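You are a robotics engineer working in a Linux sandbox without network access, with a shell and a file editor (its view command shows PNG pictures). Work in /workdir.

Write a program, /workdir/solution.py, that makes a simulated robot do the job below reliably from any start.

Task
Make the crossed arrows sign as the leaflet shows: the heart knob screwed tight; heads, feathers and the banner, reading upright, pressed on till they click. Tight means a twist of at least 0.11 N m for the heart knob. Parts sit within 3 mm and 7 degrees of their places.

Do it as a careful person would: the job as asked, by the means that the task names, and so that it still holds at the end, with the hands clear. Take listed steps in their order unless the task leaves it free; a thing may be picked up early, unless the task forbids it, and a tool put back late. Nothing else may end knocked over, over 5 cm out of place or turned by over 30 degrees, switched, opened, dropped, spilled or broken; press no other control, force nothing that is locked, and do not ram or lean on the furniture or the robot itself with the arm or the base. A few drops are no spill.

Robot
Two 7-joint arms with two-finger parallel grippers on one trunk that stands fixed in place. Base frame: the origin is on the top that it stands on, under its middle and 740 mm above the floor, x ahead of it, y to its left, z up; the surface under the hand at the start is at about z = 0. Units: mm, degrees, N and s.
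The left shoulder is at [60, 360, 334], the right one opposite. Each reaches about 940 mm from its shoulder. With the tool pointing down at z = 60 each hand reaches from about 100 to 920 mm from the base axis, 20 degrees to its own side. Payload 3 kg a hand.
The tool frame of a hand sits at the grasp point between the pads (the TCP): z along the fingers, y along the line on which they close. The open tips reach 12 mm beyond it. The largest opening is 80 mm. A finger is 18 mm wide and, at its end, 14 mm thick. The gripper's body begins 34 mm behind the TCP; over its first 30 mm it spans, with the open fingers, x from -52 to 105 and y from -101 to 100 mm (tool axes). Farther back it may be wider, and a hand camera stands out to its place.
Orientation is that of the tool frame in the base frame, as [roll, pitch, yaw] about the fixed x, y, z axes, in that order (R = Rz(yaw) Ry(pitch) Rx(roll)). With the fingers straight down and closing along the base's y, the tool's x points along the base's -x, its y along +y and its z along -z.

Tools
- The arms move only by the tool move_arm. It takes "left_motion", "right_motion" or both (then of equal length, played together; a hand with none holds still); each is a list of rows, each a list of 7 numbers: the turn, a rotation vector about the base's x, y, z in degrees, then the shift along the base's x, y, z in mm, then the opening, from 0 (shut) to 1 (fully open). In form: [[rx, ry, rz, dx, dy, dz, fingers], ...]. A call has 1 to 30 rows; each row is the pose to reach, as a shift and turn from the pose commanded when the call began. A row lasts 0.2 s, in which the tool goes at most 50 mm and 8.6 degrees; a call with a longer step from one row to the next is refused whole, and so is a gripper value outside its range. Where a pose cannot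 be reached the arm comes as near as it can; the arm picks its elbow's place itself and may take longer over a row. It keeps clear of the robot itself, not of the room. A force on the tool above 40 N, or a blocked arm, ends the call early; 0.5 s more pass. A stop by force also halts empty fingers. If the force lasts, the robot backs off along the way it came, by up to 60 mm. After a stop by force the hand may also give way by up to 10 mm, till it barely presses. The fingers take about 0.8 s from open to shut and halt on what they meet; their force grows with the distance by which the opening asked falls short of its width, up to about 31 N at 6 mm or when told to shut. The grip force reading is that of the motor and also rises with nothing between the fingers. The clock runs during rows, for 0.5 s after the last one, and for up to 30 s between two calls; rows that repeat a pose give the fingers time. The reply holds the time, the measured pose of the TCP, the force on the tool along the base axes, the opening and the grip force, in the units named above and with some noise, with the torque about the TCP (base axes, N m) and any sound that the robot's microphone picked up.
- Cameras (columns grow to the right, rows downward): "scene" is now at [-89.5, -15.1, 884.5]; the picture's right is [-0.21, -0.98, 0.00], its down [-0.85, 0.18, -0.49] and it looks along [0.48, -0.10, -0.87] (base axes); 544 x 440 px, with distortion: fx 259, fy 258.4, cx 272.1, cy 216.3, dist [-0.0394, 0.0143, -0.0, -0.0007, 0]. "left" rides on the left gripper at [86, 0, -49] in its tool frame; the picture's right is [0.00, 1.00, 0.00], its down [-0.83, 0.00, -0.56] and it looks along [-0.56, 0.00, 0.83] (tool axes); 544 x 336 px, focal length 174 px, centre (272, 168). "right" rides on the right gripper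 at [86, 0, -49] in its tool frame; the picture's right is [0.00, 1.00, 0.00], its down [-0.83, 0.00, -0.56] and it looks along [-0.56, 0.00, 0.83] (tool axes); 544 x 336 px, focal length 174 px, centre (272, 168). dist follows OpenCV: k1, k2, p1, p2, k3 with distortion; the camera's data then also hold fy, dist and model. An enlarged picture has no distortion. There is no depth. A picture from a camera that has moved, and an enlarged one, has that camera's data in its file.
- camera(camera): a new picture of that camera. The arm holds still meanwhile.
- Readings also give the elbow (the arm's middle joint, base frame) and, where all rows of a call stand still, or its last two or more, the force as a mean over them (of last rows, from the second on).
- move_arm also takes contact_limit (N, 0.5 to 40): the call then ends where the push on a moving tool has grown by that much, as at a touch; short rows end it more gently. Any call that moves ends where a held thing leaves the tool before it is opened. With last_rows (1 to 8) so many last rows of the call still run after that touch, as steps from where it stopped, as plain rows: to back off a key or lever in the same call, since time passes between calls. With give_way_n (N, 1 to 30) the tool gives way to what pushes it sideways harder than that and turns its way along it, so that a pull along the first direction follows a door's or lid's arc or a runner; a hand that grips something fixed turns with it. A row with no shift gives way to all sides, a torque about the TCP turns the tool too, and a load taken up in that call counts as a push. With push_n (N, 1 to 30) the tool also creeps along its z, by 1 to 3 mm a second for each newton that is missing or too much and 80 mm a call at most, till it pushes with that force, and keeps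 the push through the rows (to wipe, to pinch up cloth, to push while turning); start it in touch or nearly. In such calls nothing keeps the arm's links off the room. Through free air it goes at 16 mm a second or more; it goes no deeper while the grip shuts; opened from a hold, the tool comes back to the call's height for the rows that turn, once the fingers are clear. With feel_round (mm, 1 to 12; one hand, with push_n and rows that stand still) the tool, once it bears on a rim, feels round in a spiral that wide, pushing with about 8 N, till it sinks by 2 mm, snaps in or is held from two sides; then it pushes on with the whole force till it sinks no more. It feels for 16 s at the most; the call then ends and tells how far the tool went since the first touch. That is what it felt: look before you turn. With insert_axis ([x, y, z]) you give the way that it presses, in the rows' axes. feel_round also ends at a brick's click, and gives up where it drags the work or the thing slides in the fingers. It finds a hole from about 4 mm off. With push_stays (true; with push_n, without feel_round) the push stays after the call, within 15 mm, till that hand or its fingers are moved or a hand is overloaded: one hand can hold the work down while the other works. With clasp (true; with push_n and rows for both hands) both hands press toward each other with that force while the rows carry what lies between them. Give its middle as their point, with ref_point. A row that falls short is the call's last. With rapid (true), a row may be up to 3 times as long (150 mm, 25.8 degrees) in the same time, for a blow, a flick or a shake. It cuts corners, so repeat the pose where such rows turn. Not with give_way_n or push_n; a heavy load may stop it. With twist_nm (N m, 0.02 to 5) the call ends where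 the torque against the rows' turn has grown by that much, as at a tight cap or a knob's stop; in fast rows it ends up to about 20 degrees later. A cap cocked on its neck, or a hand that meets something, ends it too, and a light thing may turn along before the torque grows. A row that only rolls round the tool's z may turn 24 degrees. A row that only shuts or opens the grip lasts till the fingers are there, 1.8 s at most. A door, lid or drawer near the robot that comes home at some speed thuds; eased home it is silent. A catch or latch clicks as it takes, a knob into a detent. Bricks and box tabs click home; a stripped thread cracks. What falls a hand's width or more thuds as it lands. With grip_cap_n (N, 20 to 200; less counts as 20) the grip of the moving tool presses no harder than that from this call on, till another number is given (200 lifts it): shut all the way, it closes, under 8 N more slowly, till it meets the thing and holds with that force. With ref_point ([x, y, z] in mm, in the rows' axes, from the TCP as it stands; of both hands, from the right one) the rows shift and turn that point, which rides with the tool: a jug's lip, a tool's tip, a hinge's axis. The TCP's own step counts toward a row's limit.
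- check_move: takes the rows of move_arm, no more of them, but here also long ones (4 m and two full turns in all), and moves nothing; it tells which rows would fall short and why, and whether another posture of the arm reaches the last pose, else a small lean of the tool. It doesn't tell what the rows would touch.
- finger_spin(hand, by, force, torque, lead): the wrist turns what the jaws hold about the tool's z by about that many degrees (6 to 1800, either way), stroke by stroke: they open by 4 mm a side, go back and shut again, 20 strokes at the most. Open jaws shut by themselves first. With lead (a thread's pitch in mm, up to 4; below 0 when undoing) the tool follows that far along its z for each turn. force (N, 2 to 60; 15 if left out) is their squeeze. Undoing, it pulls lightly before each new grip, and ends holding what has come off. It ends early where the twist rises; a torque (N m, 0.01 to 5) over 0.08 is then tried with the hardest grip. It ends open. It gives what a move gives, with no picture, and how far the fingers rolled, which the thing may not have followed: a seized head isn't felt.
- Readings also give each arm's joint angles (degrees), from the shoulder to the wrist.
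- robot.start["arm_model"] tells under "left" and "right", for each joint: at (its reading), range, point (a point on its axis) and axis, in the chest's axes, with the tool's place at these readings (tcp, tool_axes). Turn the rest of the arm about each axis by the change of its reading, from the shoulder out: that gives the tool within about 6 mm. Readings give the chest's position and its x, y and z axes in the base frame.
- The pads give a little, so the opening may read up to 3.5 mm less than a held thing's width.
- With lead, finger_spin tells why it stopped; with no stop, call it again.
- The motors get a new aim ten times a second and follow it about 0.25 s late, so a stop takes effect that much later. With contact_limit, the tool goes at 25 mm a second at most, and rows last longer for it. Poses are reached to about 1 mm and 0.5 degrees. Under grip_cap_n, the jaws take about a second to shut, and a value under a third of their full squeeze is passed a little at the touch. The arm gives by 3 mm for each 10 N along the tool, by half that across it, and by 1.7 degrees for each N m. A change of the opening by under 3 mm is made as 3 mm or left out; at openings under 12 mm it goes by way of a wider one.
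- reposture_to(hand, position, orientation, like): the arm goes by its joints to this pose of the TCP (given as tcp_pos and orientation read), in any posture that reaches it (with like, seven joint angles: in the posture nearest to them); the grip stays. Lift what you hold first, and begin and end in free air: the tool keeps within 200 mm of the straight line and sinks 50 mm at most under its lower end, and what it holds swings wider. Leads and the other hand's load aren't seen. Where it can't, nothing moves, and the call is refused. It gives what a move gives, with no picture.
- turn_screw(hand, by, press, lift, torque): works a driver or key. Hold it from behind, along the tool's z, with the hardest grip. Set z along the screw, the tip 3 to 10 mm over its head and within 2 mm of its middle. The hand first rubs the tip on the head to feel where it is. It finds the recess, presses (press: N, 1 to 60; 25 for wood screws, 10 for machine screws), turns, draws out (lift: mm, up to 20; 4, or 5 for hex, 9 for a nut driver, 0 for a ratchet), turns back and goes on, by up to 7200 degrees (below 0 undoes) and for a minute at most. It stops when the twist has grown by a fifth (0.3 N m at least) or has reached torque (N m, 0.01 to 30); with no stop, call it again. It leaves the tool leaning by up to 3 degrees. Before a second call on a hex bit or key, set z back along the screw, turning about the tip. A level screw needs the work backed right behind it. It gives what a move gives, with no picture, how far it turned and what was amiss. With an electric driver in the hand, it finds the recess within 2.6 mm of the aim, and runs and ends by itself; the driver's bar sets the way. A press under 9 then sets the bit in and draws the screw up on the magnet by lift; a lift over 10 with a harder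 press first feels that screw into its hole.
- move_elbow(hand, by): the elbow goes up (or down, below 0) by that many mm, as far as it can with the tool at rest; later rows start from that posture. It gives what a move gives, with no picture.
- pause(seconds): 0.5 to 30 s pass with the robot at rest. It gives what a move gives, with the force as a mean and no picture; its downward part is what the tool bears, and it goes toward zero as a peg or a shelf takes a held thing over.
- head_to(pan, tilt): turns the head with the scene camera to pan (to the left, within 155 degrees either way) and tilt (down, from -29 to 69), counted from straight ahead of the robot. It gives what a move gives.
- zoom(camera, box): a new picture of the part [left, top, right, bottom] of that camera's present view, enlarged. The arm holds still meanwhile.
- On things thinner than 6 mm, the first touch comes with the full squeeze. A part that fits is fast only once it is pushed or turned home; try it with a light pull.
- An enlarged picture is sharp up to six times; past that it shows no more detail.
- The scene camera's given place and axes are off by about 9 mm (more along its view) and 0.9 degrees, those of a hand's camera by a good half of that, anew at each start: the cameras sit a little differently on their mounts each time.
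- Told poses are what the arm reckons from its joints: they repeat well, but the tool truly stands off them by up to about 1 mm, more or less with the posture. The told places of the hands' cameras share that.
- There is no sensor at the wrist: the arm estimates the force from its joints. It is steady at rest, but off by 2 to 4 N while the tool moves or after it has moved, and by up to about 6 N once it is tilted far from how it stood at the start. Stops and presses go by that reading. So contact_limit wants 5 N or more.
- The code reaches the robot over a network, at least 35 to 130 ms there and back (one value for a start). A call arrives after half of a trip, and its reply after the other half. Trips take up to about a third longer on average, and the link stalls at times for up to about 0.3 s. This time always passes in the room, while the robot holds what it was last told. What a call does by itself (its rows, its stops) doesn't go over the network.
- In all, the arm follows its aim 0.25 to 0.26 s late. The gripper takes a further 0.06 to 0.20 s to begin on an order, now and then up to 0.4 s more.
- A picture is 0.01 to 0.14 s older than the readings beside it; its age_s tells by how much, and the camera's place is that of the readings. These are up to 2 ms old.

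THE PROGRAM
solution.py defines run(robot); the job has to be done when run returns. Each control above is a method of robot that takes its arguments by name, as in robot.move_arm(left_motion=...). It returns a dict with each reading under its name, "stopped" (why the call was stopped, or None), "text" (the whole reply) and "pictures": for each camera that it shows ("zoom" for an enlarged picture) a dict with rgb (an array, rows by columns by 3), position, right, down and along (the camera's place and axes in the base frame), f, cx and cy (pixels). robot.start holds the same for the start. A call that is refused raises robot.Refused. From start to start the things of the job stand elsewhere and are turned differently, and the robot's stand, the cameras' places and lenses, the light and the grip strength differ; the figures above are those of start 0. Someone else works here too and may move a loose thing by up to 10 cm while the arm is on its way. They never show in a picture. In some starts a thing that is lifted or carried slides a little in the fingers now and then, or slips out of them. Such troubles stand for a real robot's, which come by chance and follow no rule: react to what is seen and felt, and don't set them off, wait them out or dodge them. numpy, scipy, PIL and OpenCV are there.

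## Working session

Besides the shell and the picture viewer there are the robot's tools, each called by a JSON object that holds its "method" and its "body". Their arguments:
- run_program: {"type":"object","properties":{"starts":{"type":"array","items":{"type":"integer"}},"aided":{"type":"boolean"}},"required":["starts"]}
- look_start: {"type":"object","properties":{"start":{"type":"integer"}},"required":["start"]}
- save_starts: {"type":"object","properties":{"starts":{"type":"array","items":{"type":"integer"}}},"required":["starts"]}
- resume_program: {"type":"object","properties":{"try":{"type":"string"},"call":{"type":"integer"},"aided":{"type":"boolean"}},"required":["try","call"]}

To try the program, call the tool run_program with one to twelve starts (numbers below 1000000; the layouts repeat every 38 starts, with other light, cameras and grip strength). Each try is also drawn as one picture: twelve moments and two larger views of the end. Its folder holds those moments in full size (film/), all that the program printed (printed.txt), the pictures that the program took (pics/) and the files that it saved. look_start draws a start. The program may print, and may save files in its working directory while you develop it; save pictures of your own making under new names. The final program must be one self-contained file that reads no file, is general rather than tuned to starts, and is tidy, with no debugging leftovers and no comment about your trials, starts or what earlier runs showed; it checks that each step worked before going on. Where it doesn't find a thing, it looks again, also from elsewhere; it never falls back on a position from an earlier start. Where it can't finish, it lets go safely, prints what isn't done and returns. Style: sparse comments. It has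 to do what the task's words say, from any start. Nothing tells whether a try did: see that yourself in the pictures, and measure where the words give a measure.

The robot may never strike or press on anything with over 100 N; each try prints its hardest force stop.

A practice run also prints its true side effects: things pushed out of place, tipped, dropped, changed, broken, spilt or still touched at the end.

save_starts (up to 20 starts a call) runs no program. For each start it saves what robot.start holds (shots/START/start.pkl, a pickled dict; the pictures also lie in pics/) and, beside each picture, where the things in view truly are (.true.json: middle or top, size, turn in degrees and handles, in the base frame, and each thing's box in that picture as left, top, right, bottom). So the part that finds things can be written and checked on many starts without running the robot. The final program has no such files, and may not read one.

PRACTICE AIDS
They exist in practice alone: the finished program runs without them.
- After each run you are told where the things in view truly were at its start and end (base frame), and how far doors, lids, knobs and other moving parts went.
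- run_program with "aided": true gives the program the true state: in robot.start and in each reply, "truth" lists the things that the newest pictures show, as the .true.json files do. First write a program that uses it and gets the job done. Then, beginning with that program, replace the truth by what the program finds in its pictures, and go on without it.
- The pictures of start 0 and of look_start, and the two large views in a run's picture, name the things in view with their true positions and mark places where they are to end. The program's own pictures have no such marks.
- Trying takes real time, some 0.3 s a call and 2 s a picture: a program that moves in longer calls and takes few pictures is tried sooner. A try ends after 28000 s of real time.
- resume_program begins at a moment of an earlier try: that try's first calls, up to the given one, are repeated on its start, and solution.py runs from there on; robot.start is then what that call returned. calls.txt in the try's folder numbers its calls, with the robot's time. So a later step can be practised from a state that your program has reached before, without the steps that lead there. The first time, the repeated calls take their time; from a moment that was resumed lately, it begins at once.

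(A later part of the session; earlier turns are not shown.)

View /workdir/dev/m0.png

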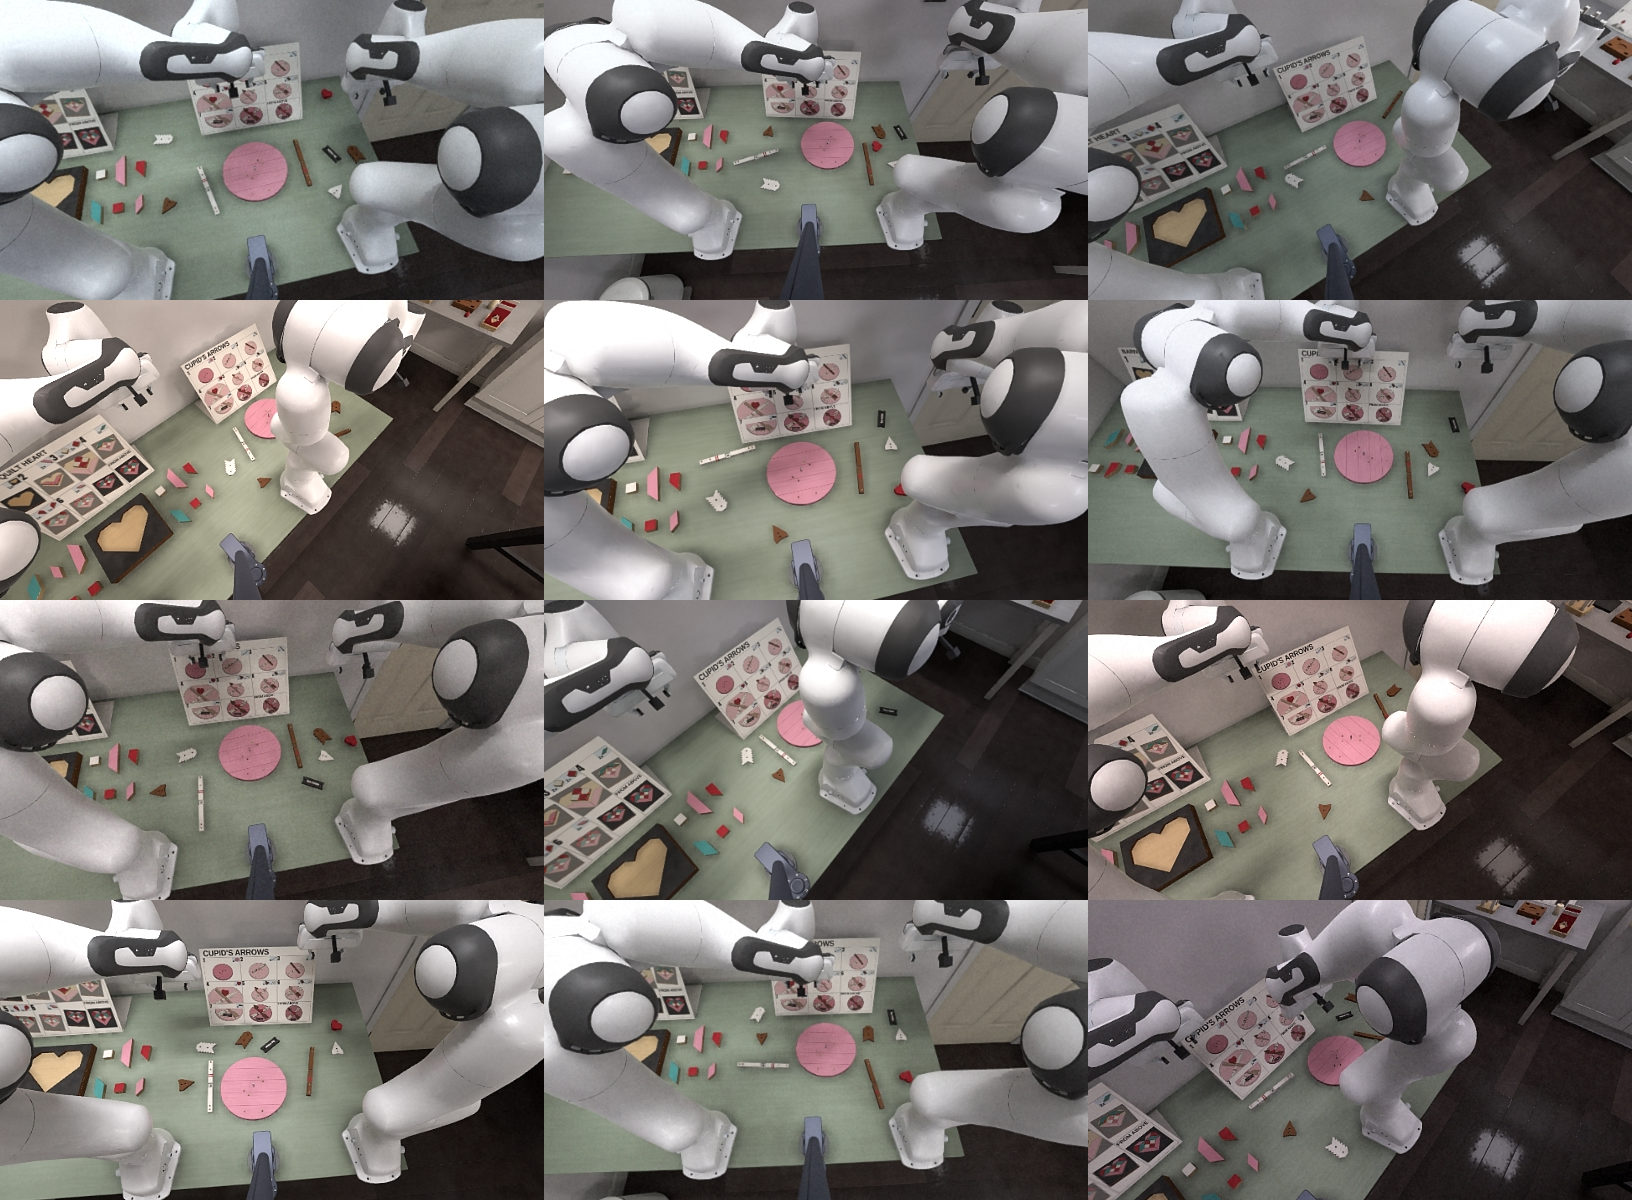

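View /workdir/dev/m1.png

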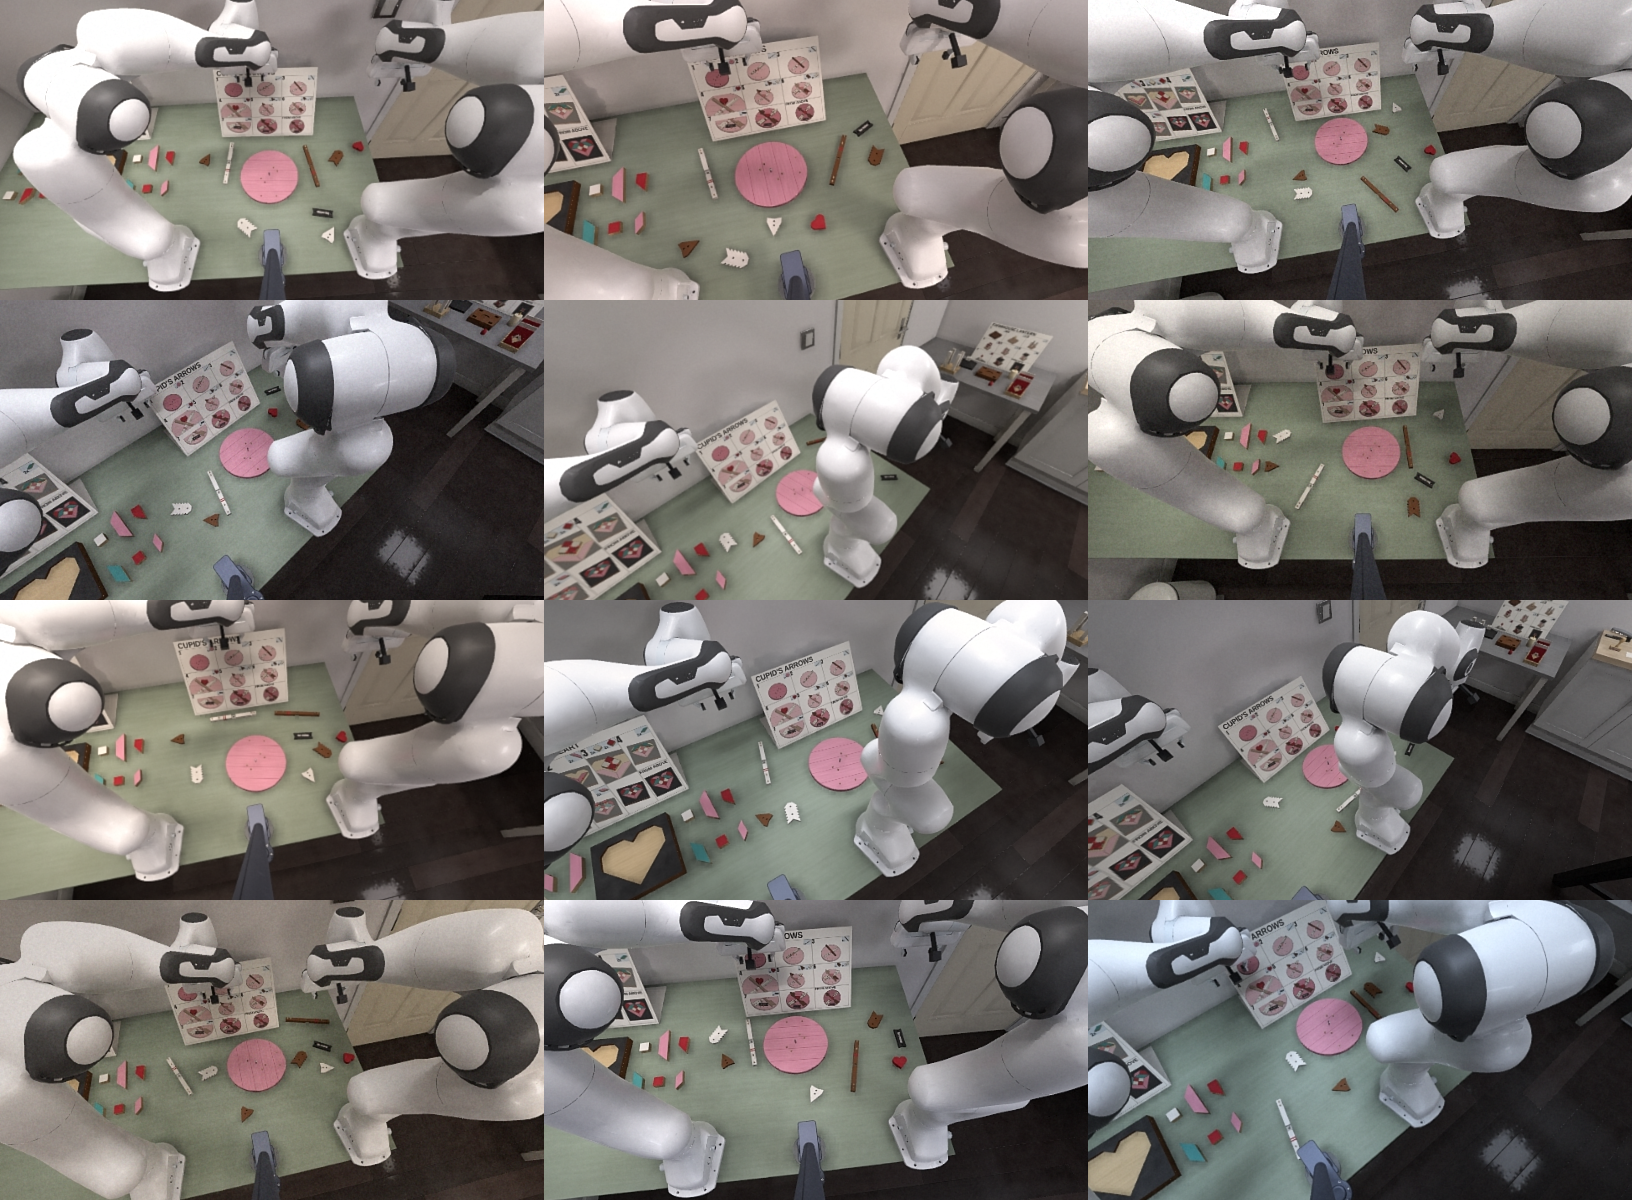

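View /workdir/dev/m2.png

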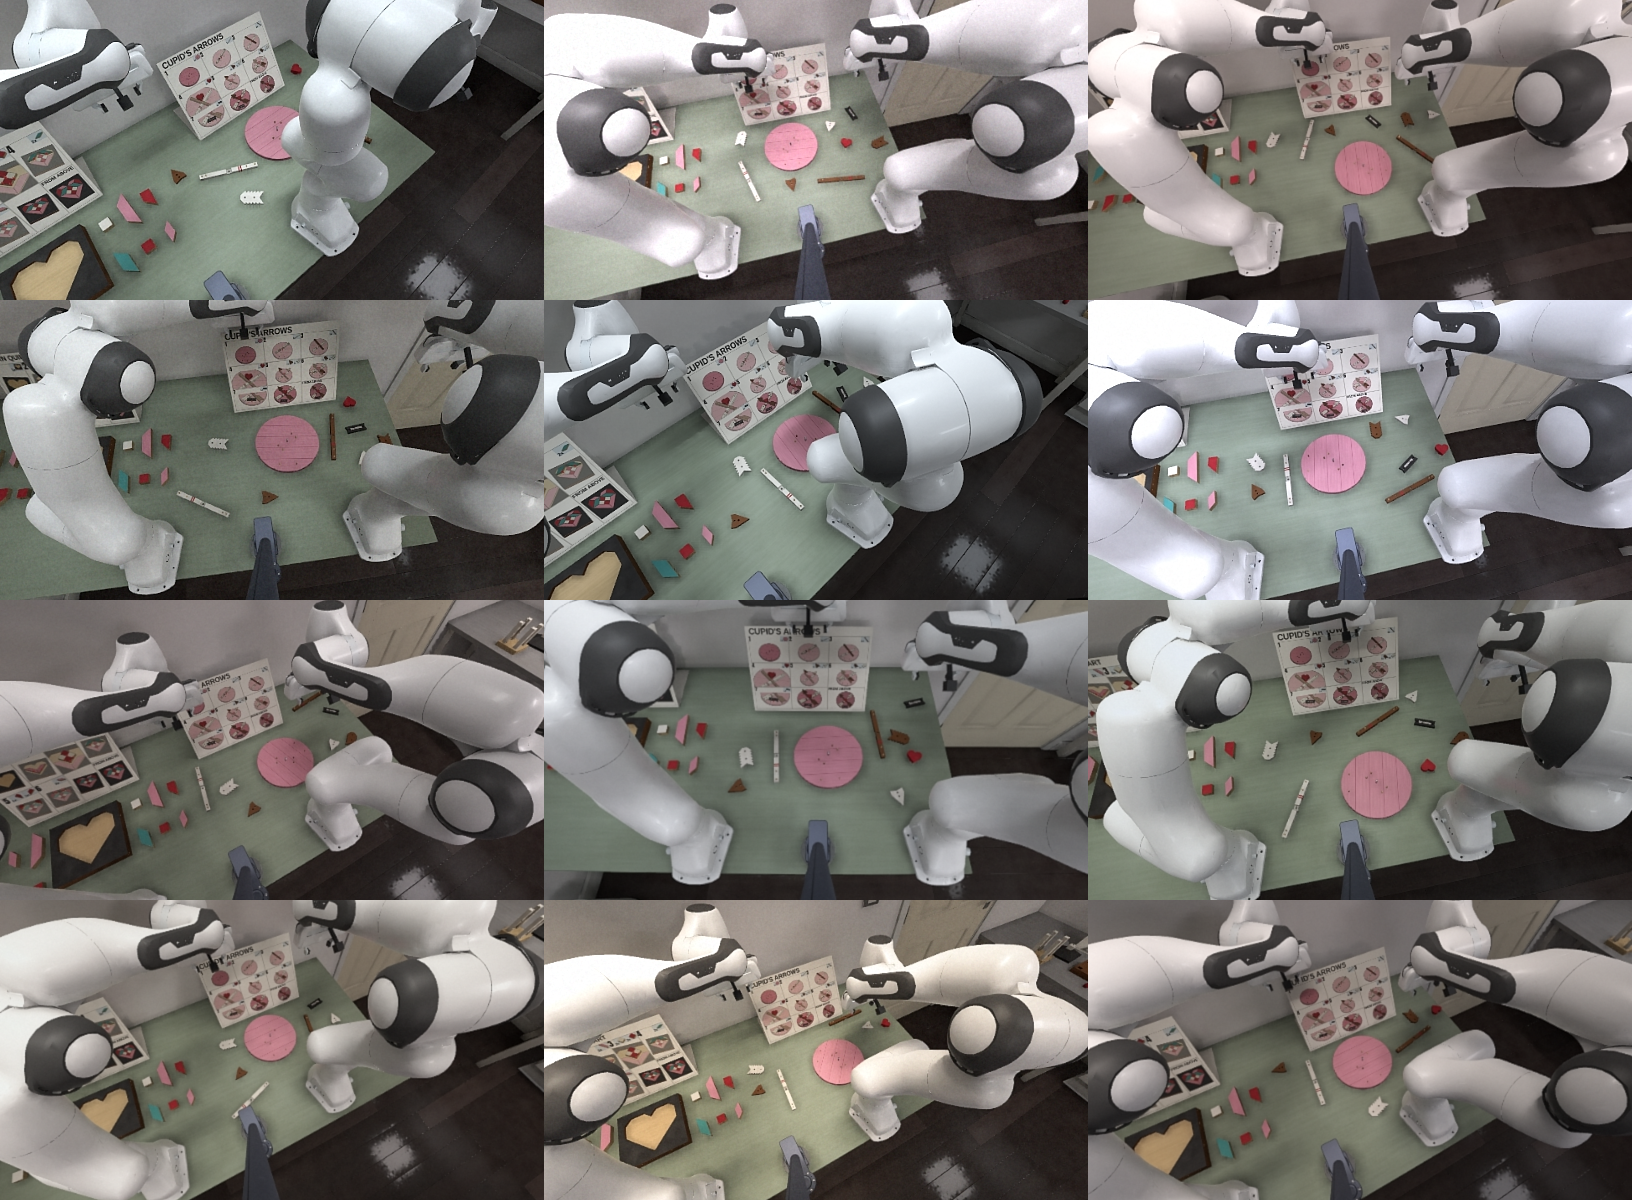

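```bash
cd /workdir; cat > solution.py <<'E'
import numpy as np, cv2
from scipy.spatial.transform import Rotation as Rot

def pose(r,h):
    return np.array(r[h+'_tcp_pos'],float), Rot.from_euler('xyz',r[h+'_orientation'],degrees=True)

def run(robot):
    st={'r':robot.start}
    def go(h,p,yaw,tilt=0,op=1):
        p0,R0=pose(st['r'],h)
        R1=Rot.from_euler('z',yaw,degrees=True)*Rot.from_euler('y',tilt,degrees=True)*Rot.from_euler('xyz',[180,0,180],degrees=True)
        rv=(R1*R0.inv()).as_rotvec(degrees=True); d=np.array(p)-p0
        n=int(max(1,np.ceil(np.linalg.norm(d)/40),np.ceil(np.linalg.norm(rv)/8)))
        rows=[[*(rv*(i+1)/n),*(d*(i+1)/n),op] for i in range(n)]
        r=robot.move_arm(**{h+'_motion':[[float(x) for x in q] for q in rows]})
        st['r']=r
        print(r['text']); print(r.keys(), list(r['pictures'].keys()))
        return r
    r=go('left',[400,-63,260],0,-10)
    r=robot.camera(camera='left')
    print(r['text'])
    r=robot.zoom(camera='left',box=[130,20,410,240])
    print(r['text']); print({k:(v.shape if k=='rgb' else v) for k,v in r['pictures']['zoom'].items()})
    go('left',[400,350,300],0,0)
    r=robot.camera(camera='scene')
    r=robot.zoom(camera='scene',box=[185,95,305,200])
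    print({k:(v.shape if k=='rgb' else v) for k,v in r['pictures']['zoom'].items()})
    for (a,b) in [(190,105),(240,100),(190,145),(240,145)]:
        r=robot.zoom(camera='scene',box=[a,b,a+66,b+52])
    r=robot.zoom(camera='scene',box=[215,195,295,270])
    print({k:(v.shape if k=='rgb' else v) for k,v in r['pictures']['zoom'].items()})
    print(r.get('truth'))
E
```

```text
(no output)
```

{"method": "run_program", "body": {"starts": [0], "aided": true}}

```text
start 0: the program ran to its end; ended at 5 s after 11 calls; force stops 0; side effects: none; picture: runs/004_start0/film.png
truly, at the start (base frame, mm): round sign middle [332.0, -38.0, 21.0], turned -87.0 degrees; white arrow shaft middle [290.0, 140.0, 12.0], turned -166.0 degrees; brown arrow shaft middle [332.0, -218.0, 12.0], turned 2.0 degrees; white arrow head middle [196.0, -312.0, 5.0], turned -54.0 degrees; white arrow feather middle [543.0, 300.0, 5.0], turned -99.0 degrees; brown arrow head middle [256.0, 288.0, 5.0], turned 144.0 degrees; brown arrow feather middle [325.0, -429.0, 5.0], turned 17.0 degrees; heart knob middle [628.0, -403.0, 13.0], turned -134.0 degrees; word banner middle [343.0, -339.0, 5.0], turned 26.0 degrees; leaflet middle [628.0, -63.0, 133.0], turned -90.0 degrees; light switch rocker middle [734.0, -500.0, 453.0], turned to 7.0 degrees (shut -7.0, open 7.0)
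truly, at the end (base frame, mm): round sign middle [332.0, -38.0, 21.0], turned -87.0 degrees; white arrow shaft middle [290.0, 140.0, 12.0], turned -166.0 degrees; brown arrow shaft middle [332.0, -218.0, 12.0], turned 2.0 degrees; white arrow head middle [196.0, -312.0, 5.0], turned -54.0 degrees; white arrow feather middle [543.0, 300.0, 5.0], turned -99.0 degrees; brown arrow head middle [256.0, 288.0, 5.0], turned 144.0 degrees; brown arrow feather middle [325.0, -429.0, 5.0], turned 17.0 degrees; heart knob middle [628.0, -403.0, 13.0], turned -134.0 degrees; word banner middle [343.0, -339.0, 5.0], turned 26.0 degrees; red short wedge block middle [421.0, 383.0, 9.0], turned -3.0 degrees; pink long wedge block middle [428.0, 456.0, 9.0], turned 4.0 degrees; pink slim slant block middle [283.0, 381.0, 9.0], turned 4.0 degrees; red square block middle [283.0, 454.0, 9.0], turned -178.0 degrees; white square block middle [428.0, 527.0, 9.0], turned -176.0 degrees; teal wide slant block middle [283.0, 527.0, 9.0], turned -176.0 degrees; light switch rocker middle [734.0, -500.0, 453.0], turned to 7.0 degrees (shut -7.0, open 7.0)
truly, parts that move: light switch rocker turns from -7 (shut) to 7 (open) degrees: 7 at the start, 7 to 7 on the way, 7 at the end
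 0.182 , -0.4884]), 'along': array([ 0.4777, -0.1019, -0.8726]), 'f': 1517.8, 'cx': 372.3, 'cy': 125.3, 'age_s': 0.048, 'rgb': (442, 544, 3)}
[{'name': 'round sign', 'centre': [332.0, -38.0, 21.0], 'size': [240.0, 240.0, 41.0], 'yaw': -87.0, 'tilt': 0, 'foot_top_z': [0.0, 41.0]}, {'name': 'white arrow shaft', 'centre': [290.0, 140.0, 12.0], 'size': [200.0, 16.0, 23.0], 'yaw': -166.0, 'tilt': 0, 'foot_top_z': [0.0, 23.0]}, {'name': 'brown arrow shaft', 'centre': [332.0, -218.0, 12.0], 'size': [200.0, 16.0, 23.0], 'yaw': 2.0, 'tilt': 0, 'foot_top_z': [0.0, 23.0]}, {'name': 'white arrow head', 'centre': [196.0, -312.0, 5.0], 'size': [58.0, 44.0, 10.0], 'yaw': -54.0, 'tilt': 0, 'foot_top_z': [0.0, 10.0]}, {'name': 'white arrow feather', 'centre': [543.0, 300.0, 5.0], 'size': [76.0, 44.0, 10.0], 'yaw': -99.0, 'tilt': 0, 'foot_top_z': [0.0, 10.0]}, {'name': 'brown arrow head', 'centre': [256.0, 288.0, 5.0], 'size': [58.0, 44.0, 10.0], 'yaw': 144.0, 'tilt': 0, 'foot_top_z': [0.0, 10.0]}, {'name': 'brown arrow feather', 'centre': [325.0, -429.0, 5.0], 'size': [76.0, 44.0, 10.0], 'yaw': 17.0, 'tilt': 0, 'foot_top_z': [0.0, 10.0]}, {'name': 'heart knob', 'centre': [628.0, -403.0, 13.0], 'size': [50.0, 45.0, 26.0], 'yaw': -134.0, 'tilt': 0, 'foot_top_z': [0.0, 26.0]}, {'name': 'word banner', 'centre': [343.0, -339.0, 5.0], 'size': [80.0, 28.0, 10.0], 'yaw': 26.0, 'tilt': 0, 'foot_top_z': [0.0, 10.0]}, {'name': 'red short wedge block', 'centre': [421.0, 383.0, 9.0], 'size': [65.0, 33.0, 18.0], 'yaw': -3.0, 'tilt': 0, 'foot_top_z': [0.0, 18.0]}, {'name': 'pink long wedge block', 'centre': [428.0, 456.0, 9.0], 'size': [131.0, 33.0, 18.0], 'yaw': 4.0, 'tilt': 0, 'foot_top_z': [0.0, 18.0]}, {'name': 'pink slim slant block', 'centre': [283.0, 381.0, 9.0], 'size': [67.0, 23.0, 18.0], 'yaw':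 4.0, 'tilt': 0, 'foot_top_z': [0.0, 18.0]}, {'name': 'red square block', 'centre': [283.0, 454.0, 9.0], 'size': [33.0, 33.0, 18.0], 'yaw': -178.0, 'tilt': 0, 'foot_top_z': [0.0, 18.0]}, {'name': 'white square block', 'centre': [428.0, 527.0, 9.0], 'size': [33.0, 33.0, 18.0], 'yaw': -176.0, 'tilt': 0, 'foot_top_z': [0.0, 18.0]}, {'name': 'teal wide slant block', 'centre': [283.0, 527.0, 9.0], 'size': [97.0, 33.0, 18.0], 'yaw': -176.0, 'tilt': 0, 'foot_top_z': [0.0, 18.0]}, {'name': 'light switch rocker', 'centre': [734.0, -500.0, 453.0], 'handles': [[735.0, -500.0, 433.0]], 'moves': 'turns', 'axis': [0.0, -1.0, 0.0], 'pivot': [735.0, -500.0, 453.0], 'now': 7.0, 'shut_open': [-7.0, 7.0]}]
```

```bash
cd /workdir; ls -R runs/004_start0; cat runs/004_start0/calls.txt; head -c 3500 runs/004_start0/printed.txt
```

```text
runs/004_start0:
calls.txt
film
film.png
pics
printed.txt
solution.py

runs/004_start0/film:
00_0s.png
01_0s.png
02_0s.png
03_5s.png
04_5s.png
05_5s.png
06_5s.png
07_5s.png
08_5s.png
09_5s.png
10_5s.png
11_5s.png

runs/004_start0/pics:
000_left.json
000_left.png
000_right.json
000_right.png
000_scene.json
000_scene.png
002_left.json
002_left.png
003_zoom.json
003_zoom.png
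005_scene.json
005_scene.png
006_zoom.json
006_zoom.png
007_zoom.json
007_zoom.png
008_zoom.json
008_zoom.png
009_zoom.json
009_zoom.png
010_zoom.json
010_zoom.png
011_zoom.json
011_zoom.png
1 1.2 s move_arm
2 1.3 s camera
3 1.5 s zoom
4 4.5 s move_arm
5 4.6 s camera
6 4.7 s zoom
7 4.9 s zoom
8 5.0 s zoom
9 5.2 s zoom
10 5.3 s zoom
11 5.4 s zoom
time_s: 1.2
left_tcp_pos: [400.1, -62.9, 260.2]
left_orientation: [-179.8, 10.1, 180.0]
left_wrist_force: [1.0, -0.2, 1.3]
left_moment: [-0.01, 0.15, -0.05]
left_width: 80.0
left_finger_force: 0.0
left_joint angles: [43.1, 1.5, 9.7, 129.9, -12.0, 43.0, 61.2]
left_elbow: [115.9, 289.0, 648.1]
right_tcp_pos: [399.1, -429.0, 265.6]
right_orientation: [180.0, 0.0, 180.0]
right_wrist_force: [0.3, -0.2, 0.3]
right_moment: [0.02, 0.03, -0.01]
right_width: 80.0
right_finger_force: 0.0
right_joint angles: [-15.4, -31.4, 4.0, 159.8, 2.7, 51.6, -13.6]
right_elbow: [-29.9, -329.1, 646.8]
left joints allow a turn about the tool's z of: [270.0, -50.0]
chest position: [0.1, 0.0, 333.9]
chest axes: [[1.0, 0.0, 0.0], [0.0, 1.0, 0.0], [0.0, 0.0, 1.0]]
head pan, tilt: [-12.0, 60.8]
dict_keys(['stopped', 'text', 'time_s', 'left_tcp_pos', 'left_orientation', 'left_wrist_force', 'left_moment', 'left_width', 'left_finger_force', 'left_joint angles', 'left_elbow', 'right_tcp_pos', 'right_orientation', 'right_wrist_force', 'right_moment', 'right_width', 'right_finger_force', 'right_joint angles', 'right_elbow', "left joints allow a turn about the tool's z of", 'chest position', 'chest axes', 'head pan, tilt', 'truth', 'pictures']) []
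taken
1.53 times; it has an f, cx and cy of its own
{'position': array([306. , -63.3, 293.2]), 'right': array([ 0.0011,  1.    , -0.0034]), 'down': array([0.7181, 0.0016, 0.696 ]), 'along': array([ 0.696 , -0.0031, -0.7181]), 'f': 265.7, 'cx': 275.1, 'cy': 226.0, 'age_s': 0.029, 'rgb': (336, 544, 3)}
time_s: 4.5
left_tcp_pos: [398.8, 350.0, 299.5]
left_orientation: [-179.9, 0.0, 180.0]
left_wrist_force: [0.1, 1.0, 0.4]
left_moment: [-0.13, -0.03, -0.1]
left_width: 80.0
left_finger_force: 0.0
left_joint angles: [22.0, -38.0, -19.9, 157.3, -13.9, 59.7, 13.1]
left_elbow: [-52.9, 436.1, 631.0]
right_tcp_pos: [399.2, -428.9, 265.6]
right_orientation: [180.0, 0.0, 180.0]
right_wrist_force: [1.5, -0.3, -0.9]
right_moment: [0.04, 0.17, -0.01]
right_width: 80.0
right_finger_force: 0.0
right_joint angles: [-15.4, -31.4, 4.0, 159.8, 2.7, 51.6, -13.6]
right_elbow: [-29.1, -329.0, 647.0]
left joints allow a turn about the tool's z of: [260.0, -170.0]
chest position: [0.1, 0.0, 333.9]
chest axes: [[1.0, 0.0001, 0.0], [-0.0001, 1.0, 0.0], [0.0, 0.0, 1.0]]
head pan, tilt: [-12.0, 60.8]
dict_keys(['stopped', 'text', 'time_s', 'left_tcp_pos', 'left_orientation', 'left_wrist_force', 'left_moment', 'left_width', 'left_finger_force', 'left_joint angles', 'left_elbow', 'right_tcp_pos', 'right_orientation', 'right_wrist_force', 'right_moment', 'right_width', 'right_finger_force', 'right_joint angles', 'right_elbow', "left joints allow a turn about the tool's z of", 'chest position', 'chest axes', 'head pan, tilt', 'truth', 'pictures']) []
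{'position': array([-89.6, -15. , 884.5]), 'right': array([-0.2086, -0.978 ,  0.    ]), 'down': array([-0.8534,  0.182 , -0.4884]), 'along': array([ 0.4777, -0.1019, -0.8726]), 'f': 1073.0, 'cx': 385.4, 'cy': 509.2, 'age_s': 0.022, 'rgb': (442, 544, 3)}
{'position': array([-89.6, -15.1, 884.5]), 'right': array([-0.2086, -0.978 ,  0.    ]), 'down': array([-0.8534,  0.182 , -0.4884]), 'along': array([ 0.4777, -0.1019, -0.8726]), 'f': 1517.8, 'cx': 372.3, 'cy': 125.3, 'age_s': 0.048, 'rgb': (442, 544, 3)}
[{'name': 'round sign', 'centre': [332.0, -38.0, 21.0], 'size': [240.0, 240.0, 41.0], 'yaw': -87.0, 'tilt': 0, 'foot_top_z': [0.0, 41.0]}, {'name': 'white arrow shaft', 'centre': [290.0, 140.0, 12.0], 'size': [200.0, 16.0
```

```bash
cd /workdir; cat > dev/mont.py <<'E'
import sys,cv2,numpy as np
out,cols,scale=sys.argv[1],int(sys.argv[2]),float(sys.argv[3])
ims=[cv2.imread(f) for f in sys.argv[4:]]
H=max(i.shape[0] for i in ims);W=max(i.shape[1] for i in ims)
ims=[cv2.copyMakeBorder(i,0,H-i.shape[0],0,W-i.shape[1],cv2.BORDER_CONSTANT) for i in ims]
while len(ims)%cols: ims.append(np.zeros_like(ims[0]))
M=np.vstack([np.hstack(ims[r:r+cols]) for r in range(0,len(ims),cols)])
cv2.imwrite(out,cv2.resize(M,None,fx=scale,fy=scale,interpolation=cv2.INTER_CUBIC if scale>1 else cv2.INTER_AREA))
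E
P=runs/004_start0/pics; python3 dev/mont.py dev/v.png 2 1.3 $P/007_zoom.png $P/008_zoom.png $P/009_zoom.png $P/010_zoom.png;  python3 dev/mont.py dev/v2.png 2 1.3 $P/006_zoom.png $P/011_zoom.png
```

```text
(no output)
```

View /workdir/dev/v.png

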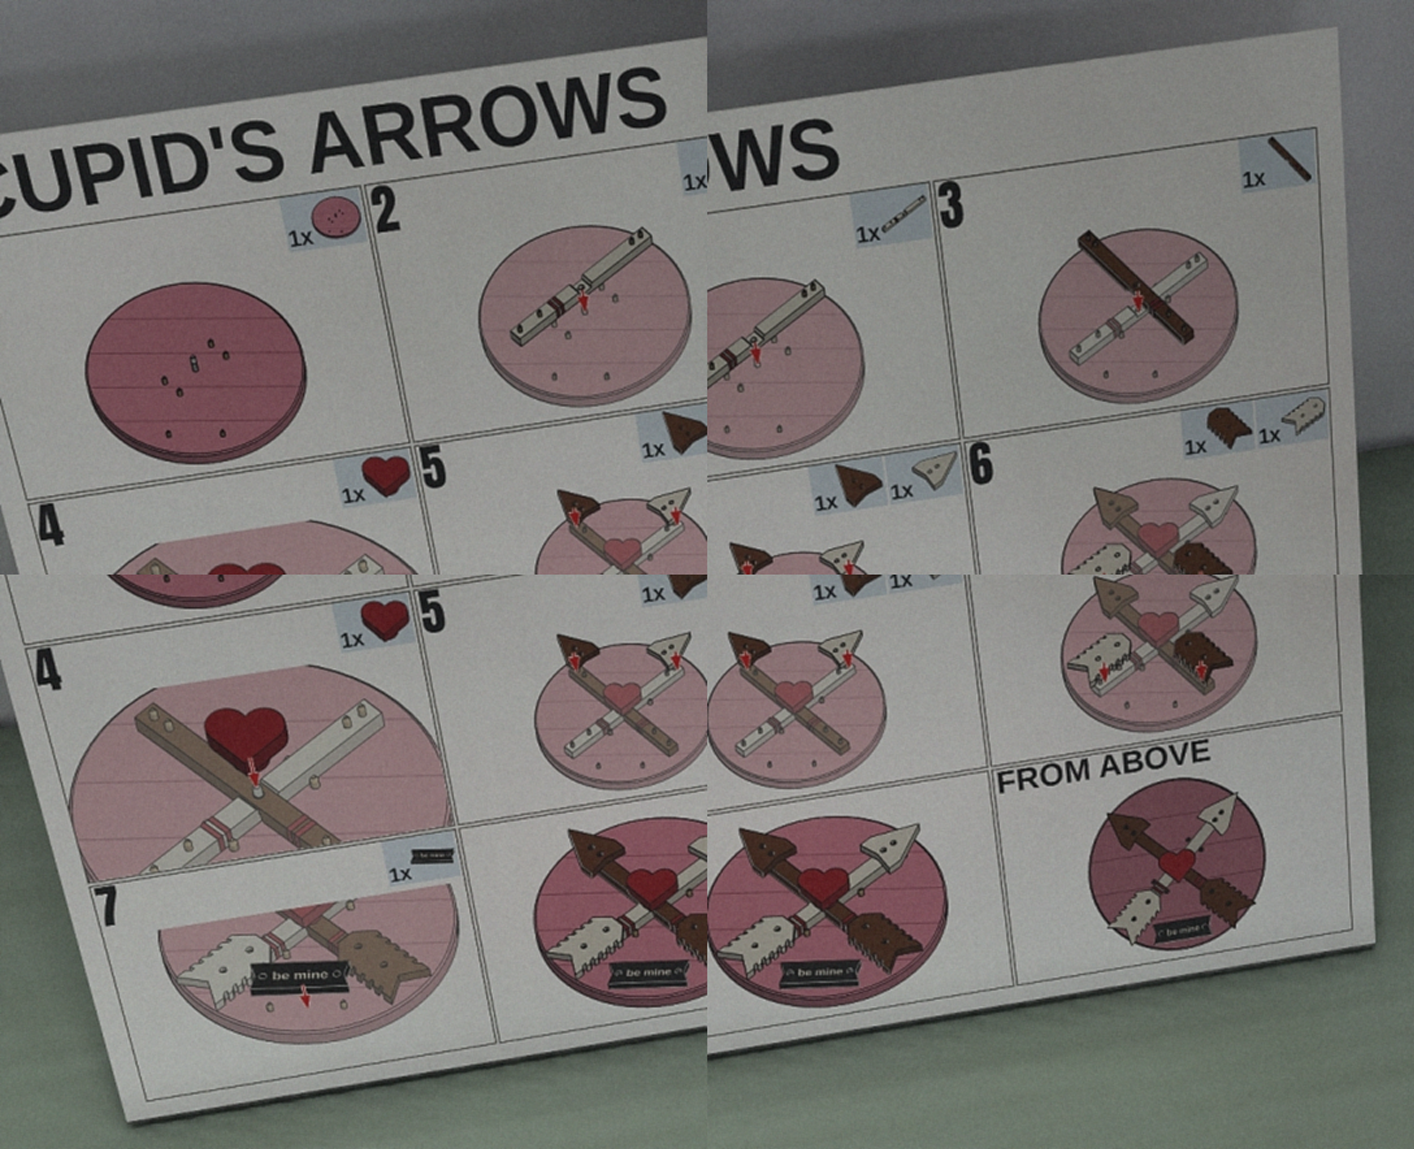

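View /workdir/dev/v2.png

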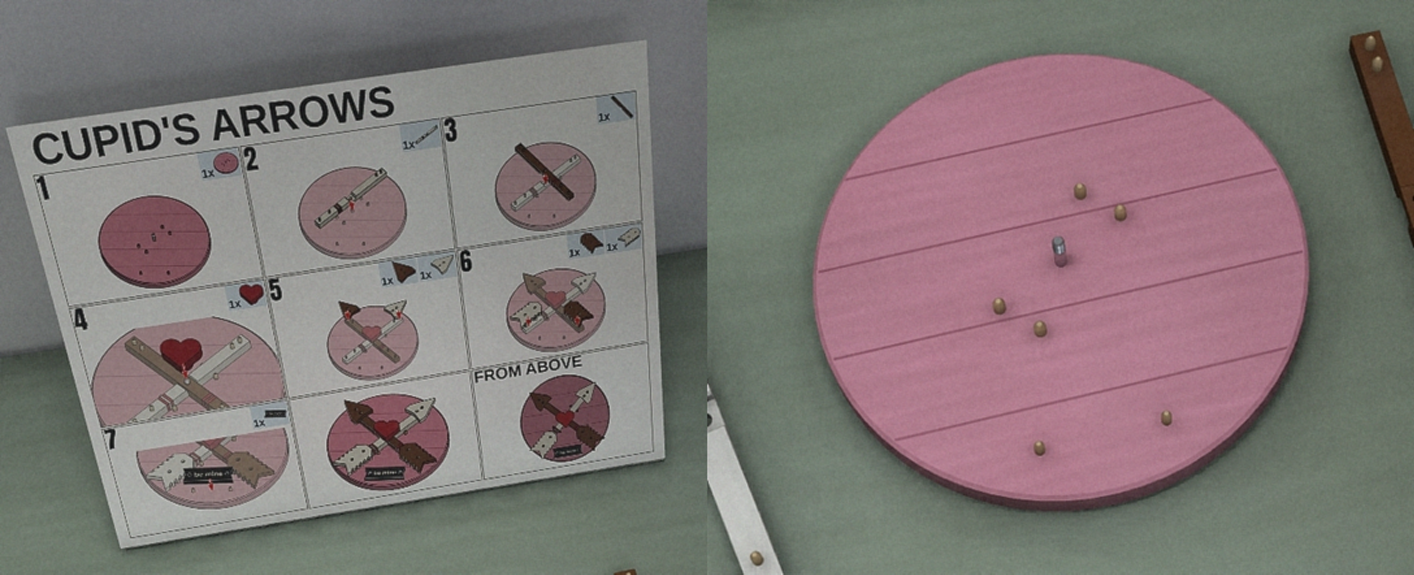

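```bash
cd /workdir; cat > dev/lib0.py <<'E'
import numpy as np, cv2, pickle
from scipy.spatial.transform import Rotation as Rot
DOWN=Rot.from_euler('xyz',[180,0,180],degrees=True)
def pose(r,h):
    return np.array(r[h+'_tcp_pos'],float), Rot.from_euler('xyz',r[h+'_orientation'],degrees=True)
def proj(p,X):
    d=np.atleast_2d(X)-p['position']
    z=d@p['along']
    return np.stack([p['cx']+p['f']*(d@p['right'])/z,p['cy']+p['f']*(d@p['down'])/z],1)
class B:
    def __init__(s,robot):
        s.robot=robot; s.r=robot.start; s.log=[]
        s.truth={t['name']:t for t in robot.start.get('truth',[])}
    def up(s,r):
        if 'left_tcp_pos' in r: s.r=r
        for t in r.get('truth',[]): s.truth[t['name']]=t
        return r
    def go(s,h,p,yaw,tilt=0,op=1,step=40,**kw):
        p0,R0=pose(s.r,h)
        R1=Rot.from_euler('z',yaw,degrees=True)*Rot.from_euler('y',tilt,degrees=True)*DOWN
        rv=(R1*R0.inv()).as_rotvec(degrees=True); d=np.array(p)-p0
        n=int(max(1,np.ceil(np.linalg.norm(d)/step),np.ceil(np.linalg.norm(rv)/8)))
        rows=[[*(rv*(i+1)/n),*(d*(i+1)/n),op] for i in range(n)]
        rows+= [rows[-1]] if n<30 else []
        r=s.up(s.robot.move_arm(**{h+'_motion':[[float(x) for x in q] for q in rows]},**kw))
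        print(h,'->',np.round(p,1),yaw,tilt,'|',r[h+'_tcp_pos'],r[h+'_orientation'],r[h+'_joint angles'],r['stopped'],r[h+'_wrist_force'],r[h+'_width'])
        return r
    def shot(s,h,X,rad,tag):
        r=s.up(s.robot.camera(camera=h)); p=r['pictures'][h]
        u=proj(p,np.array(X,float))[0]; dist=(np.array(X)-p['position'])@p['along']
        w=max(46,rad*p['f']/dist*544/336); hh=w*336/544
        box=[u[0]-w,u[1]-hh,u[0]+w,u[1]+hh]
        box=[int(max(0,box[0])),int(max(0,box[1])),int(min(544,box[2])),int(min(336,box[3]))]
        z=s.up(s.robot.zoom(camera=h,box=box))
        s.log.append(dict(tag=tag,h=h,full=p,zoom=z['pictures']['zoom'],box=box,r={k:v for k,v in s.r.items() if k!='pictures'}))
        return z
    def save(s): pickle.dump(s.log,open('log.pkl','wb'))
E
cat dev/lib0.py > solution.py; cat >> solution.py <<'E'
def run(robot):
    b=B(robot)
    def look(h,name,yaw,tilt,dist,rad,c=None):
        c=np.array(b.truth[name]['centre'] if c is None else c,float)
        R=Rot.from_euler('z',yaw,degrees=True)*Rot.from_euler('y',tilt,degrees=True)*DOWN
        cam=c-R.apply([-.56,0,.83])*dist
        tcp=cam-R.apply([86,0,-49])
        b.go(h,tcp,yaw,tilt)
        b.shot(h,c,rad,name)
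    b.go('left',[400,100,200],0)
    look('left','white arrow shaft',-76,30,220,60)
    look('left','white arrow shaft',-76,0,200,60)
    look('left','white arrow shaft',-76,0,170,25)
    look('left','white arrow feather',0,30,200,30)
    look('left','white arrow feather',0,0,170,30)
    look('left','brown arrow head',-60,30,200,25)
    look('left','brown arrow head',-60,0,170,25)
    look('left','round sign',-30,30,260,125)
    look('left','round sign',-30,30,220,50)
    look('left','round sign',-30,0,200,35)
    b.go('left',[400,300,300],0)
    look('right','brown arrow shaft',90,30,220,60)
    look('right','brown arrow shaft',90,0,200,60)
    look('right','brown arrow shaft',90,-15,200,25)
    look('right','word banner',60,30,200,30)
    look('right','word banner',60,0,170,30)
    look('right','heart knob',0,30,200,25)
    look('right','heart knob',0,0,170,25)
    look('right','heart knob',-30,-15,200,25)
    b.save()
E
```

```text
(no output)
```

{"method": "run_program", "body": {"starts": [0], "aided": true}}

```text
start 0: the program ran to its end; ended at 48 s after 56 calls; force stops 0; side effects: pressed on wally- with the arm or base; picture: runs/005_start0/film.png
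truly, at the start (base frame, mm): round sign middle [332.0, -38.0, 21.0], turned -87.0 degrees; white arrow shaft middle [290.0, 140.0, 12.0], turned -166.0 degrees; brown arrow shaft middle [332.0, -218.0, 12.0], turned 2.0 degrees; white arrow head middle [196.0, -312.0, 5.0], turned -54.0 degrees; white arrow feather middle [543.0, 300.0, 5.0], turned -99.0 degrees; brown arrow head middle [256.0, 288.0, 5.0], turned 144.0 degrees; brown arrow feather middle [325.0, -429.0, 5.0], turned 17.0 degrees; heart knob middle [628.0, -403.0, 13.0], turned -134.0 degrees; word banner middle [343.0, -339.0, 5.0], turned 26.0 degrees; leaflet middle [628.0, -63.0, 133.0], turned -90.0 degrees; light switch rocker middle [734.0, -500.0, 453.0], turned to 7.0 degrees (shut -7.0, open 7.0)
truly, at the end (base frame, mm): round sign middle [332.0, -38.0, 21.0], turned -87.0 degrees; white arrow shaft middle [290.0, 140.0, 12.0], turned -166.0 degrees; brown arrow shaft middle [332.0, -218.0, 12.0], turned 2.0 degrees; white arrow head middle [196.0, -312.0, 5.0], turned -54.0 degrees; white arrow feather middle [543.0, 300.0, 5.0], turned -99.0 degrees; brown arrow head middle [256.0, 288.0, 5.0], turned 144.0 degrees; brown arrow feather middle [325.0, -429.0, 5.0], turned 17.0 degrees; heart knob middle [628.0, -403.0, 13.0], turned -134.0 degrees; word banner middle [343.0, -339.0, 5.0], turned 26.0 degrees; red short wedge block middle [421.0, 383.0, 9.0], turned -3.0 degrees; leaflet middle [628.0, -63.0, 133.0], turned -90.0 degrees; pink slim slant block middle [283.0, 381.0, 9.0], turned 4.0 degrees; pink long wedge block middle [428.0, 456.0, 9.0], turned 4.0 degrees; red square block middle [283.0, 454.0, 9.0], turned -178.0 degrees; white square block middle [428.0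, 527.0, 9.0], turned -176.0 degrees; light switch rocker middle [734.0, -500.0, 453.0], turned to 7.0 degrees (shut -7.0, open 7.0)
truly, parts that move: light switch rocker turns from -7 (shut) to 7 (open) degrees: 7 at the start, 7 to 7 on the way, 7 at the end
77.6, 24.4] None [2.1, -0.1, -1.5] 80.0
left -> [533.8 300.   97.1] 0 0 | [533.9, 299.7, 97.5] [179.9, 0.3, 179.8] [131.5, -24.0, -128.9, 139.5, -38.8, 30.4, 34.6] None [0.5, 0.7, 0.6] 80.0
left -> [274.  256.8 119.3] -60 30 | [274.3, 256.8, 119.4] [179.9, -30.2, 120.1] [92.1, -20.7, -64.4, 165.0, -36.8, 60.4, 2.7] None [1.5, 1.4, 0.1] 80.0
left -> [251.4 296.   97.1] -60 0 | [264.7, 272.8, 109.7] [179.9, -17.8, 120.1] [79.2, -33.4, -65.7, 173.7, -54.3, 54.0, 7.0] None [0.7, 1.1, 0.1] 80.0
left -> [359.5 -53.9 195.3] -30 30 | [359.2, -52.1, 195.4] [-179.8, -30.0, 150.2] [163.7, -77.0, -90.3, 107.1, -51.2, 100.4, 62.1] None [0.8, 0.6, -0.9] 80.0
left -> [362.  -55.3 155.3] -30 30 | [359.4, -52.4, 195.4] [-179.8, -30.0, 150.1] [163.8, -76.9, -90.3, 107.1, -51.2, 100.3, 62.0] None [0.7, 0.7, -1.0] 80.0
left -> [309.5 -25.  138. ] -30 0 | [309.2, -25.2, 138.0] [-179.9, 0.3, 149.7] [149.3, -73.9, -91.8, 138.7, -80.8, 76.6, 76.5] None [1.2, 2.0, 0.2] 80.0
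left -> [400 300 300] 0 0 | [399.7, 300.6, 300.4] [179.9, 0.0, -179.9] [85.9, -81.1, -59.9, 150.5, -59.3, 96.4, 60.7] None [0.4, 1.6, 0.1] 80.0
right -> [ 332.  -183.4  146.3] 90 30 | [331.6, -183.4, 146.8] [-179.8, -30.1, -90.4] [9.9, -6.8, 33.3, 156.0, -22.8, 53.1, -29.8] None [1.2, -0.2, 2.3] 80.0
right -> [ 332. -244.  129.] 90 0 | [332.0, -243.9, 129.0] [-180.0, 0.2, -89.7] [-3.9, -19.4, 35.7, 173.7, 28.0, 24.7, -85.8] None [-0.2, 0.9, -0.2] 80.0
right -> [ 332.  -273.4  118.3] 90 -15 | [332.3, -273.6, 117.7] [179.9, 15.0, -89.8] [-15.8, -18.0, 39.3, 173.4, 61.6, 28.9, -124.5] None [1.5, 0.6, -0.1] 80.0
right -> [ 361.  -307.8  119.3] 60 30 | [360.9, -307.8, 119.7] [-179.6, -29.9, -120.2] [-61.5, -26.9, 88.3, 158.6, 11.2, 47.5, -48.5] None [-0.6, -1.5, 0.7] 80.0
right -> [ 338.4 -347.    97.1] 60 0 | [338.4, -347.2, 96.9] [179.7, -0.3, -120.0] [-49.2, -18.3, 68.8, 173.5, 52.2, 21.7, -91.7] None [0.1, 0.2, 0.1] 80.0
right -> [ 664.  -403.   127.3] 0 30 | [593.1, -388.9, 120.5] [177.4, -24.6, -168.9] [-130.1, -47.9, 120.7, 107.9, 35.3, 75.9, -37.4] stopped in row 9 (right hand): the arm was blocked (hand on something outside); the commanded pose is now the measured one [0.2, -0.7, 1.8] 80.0
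right -> [ 618.8 -403.   105.1] 0 0 | [618.5, -402.9, 104.8] [-180.0, -0.1, -179.8] [-125.4, -43.7, 120.2, 121.2, 53.7, 47.8, -39.2] None [1.2, -0.5, -0.7] 80.0
right -> [ 580.  -375.3  119.3] -30 -15 | [579.8, -376.0, 119.8] [179.7, 15.2, 149.9] [-106.7, -42.0, 113.5, 136.0, 68.0, 29.2, -14.8] None [2.8, 0.2, -0.2] 80.0
```

```bash
cd /workdir; cat runs/005_start0/printed.txt | head -6; ls runs/005_start0; P=runs/005_start0/pics; Z=($(ls $P/*zoom.png)); echo ${#Z[@]}; python3 dev/mont.py dev/v.png 3 1 ${Z[@]:0:9};  python3 dev/mont.py dev/v2.png 3 1 ${Z[@]:9:9}
```

```text
left -> [400 100 200] 0 0 | [400.4, 100.3, 199.9] [-179.9, 0.1, -179.9] [34.5, -7.9, 2.9, 149.9, 0.7, 38.0, 36.9] None [0.7, 0.7, 1.6] 80.0
left -> [298.4 106.4 146.3] -76 30 | [298.1, 106.3, 145.8] [180.0, -30.2, 103.8] [42.3, 1.4, 9.8, 146.2, -13.8, 61.1, -14.2] None [2.4, 0.3, -0.4] 80.0
left -> [283.7 165.2 129. ] -76 0 | [283.3, 164.6, 129.2] [179.9, 0.1, 104.0] [93.5, -31.9, -68.7, 170.5, -56.4, 36.3, 2.6] None [0.5, 1.5, 1.2] 80.0
left -> [287.8 148.9 104.1] -76 0 | [288.3, 149.1, 104.4] [179.9, 0.0, 103.9] [106.1, -20.9, -78.3, 168.1, -53.2, 26.0, 2.8] None [0.2, 0.6, 2.0] 80.0
left -> [579.  300.  119.3] 0 30 | [578.6, 300.5, 119.0] [-179.9, -30.2, -179.7] [142.0, -42.0, -131.0, 106.5, -25.0, 77.6, 24.4] None [2.1, -0.1, -1.5] 80.0
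left -> [533.8 300.   97.1] 0 0 | [533.9, 299.7, 97.5] [179.9, 0.3, 179.8] [131.5, -24.0, -128.9, 139.5, -38.8, 30.4, 34.6] None [0.5, 0.7, 0.6] 80.0
calls.txt
film
film.png
log.pkl
pics
printed.txt
solution.py
18
```

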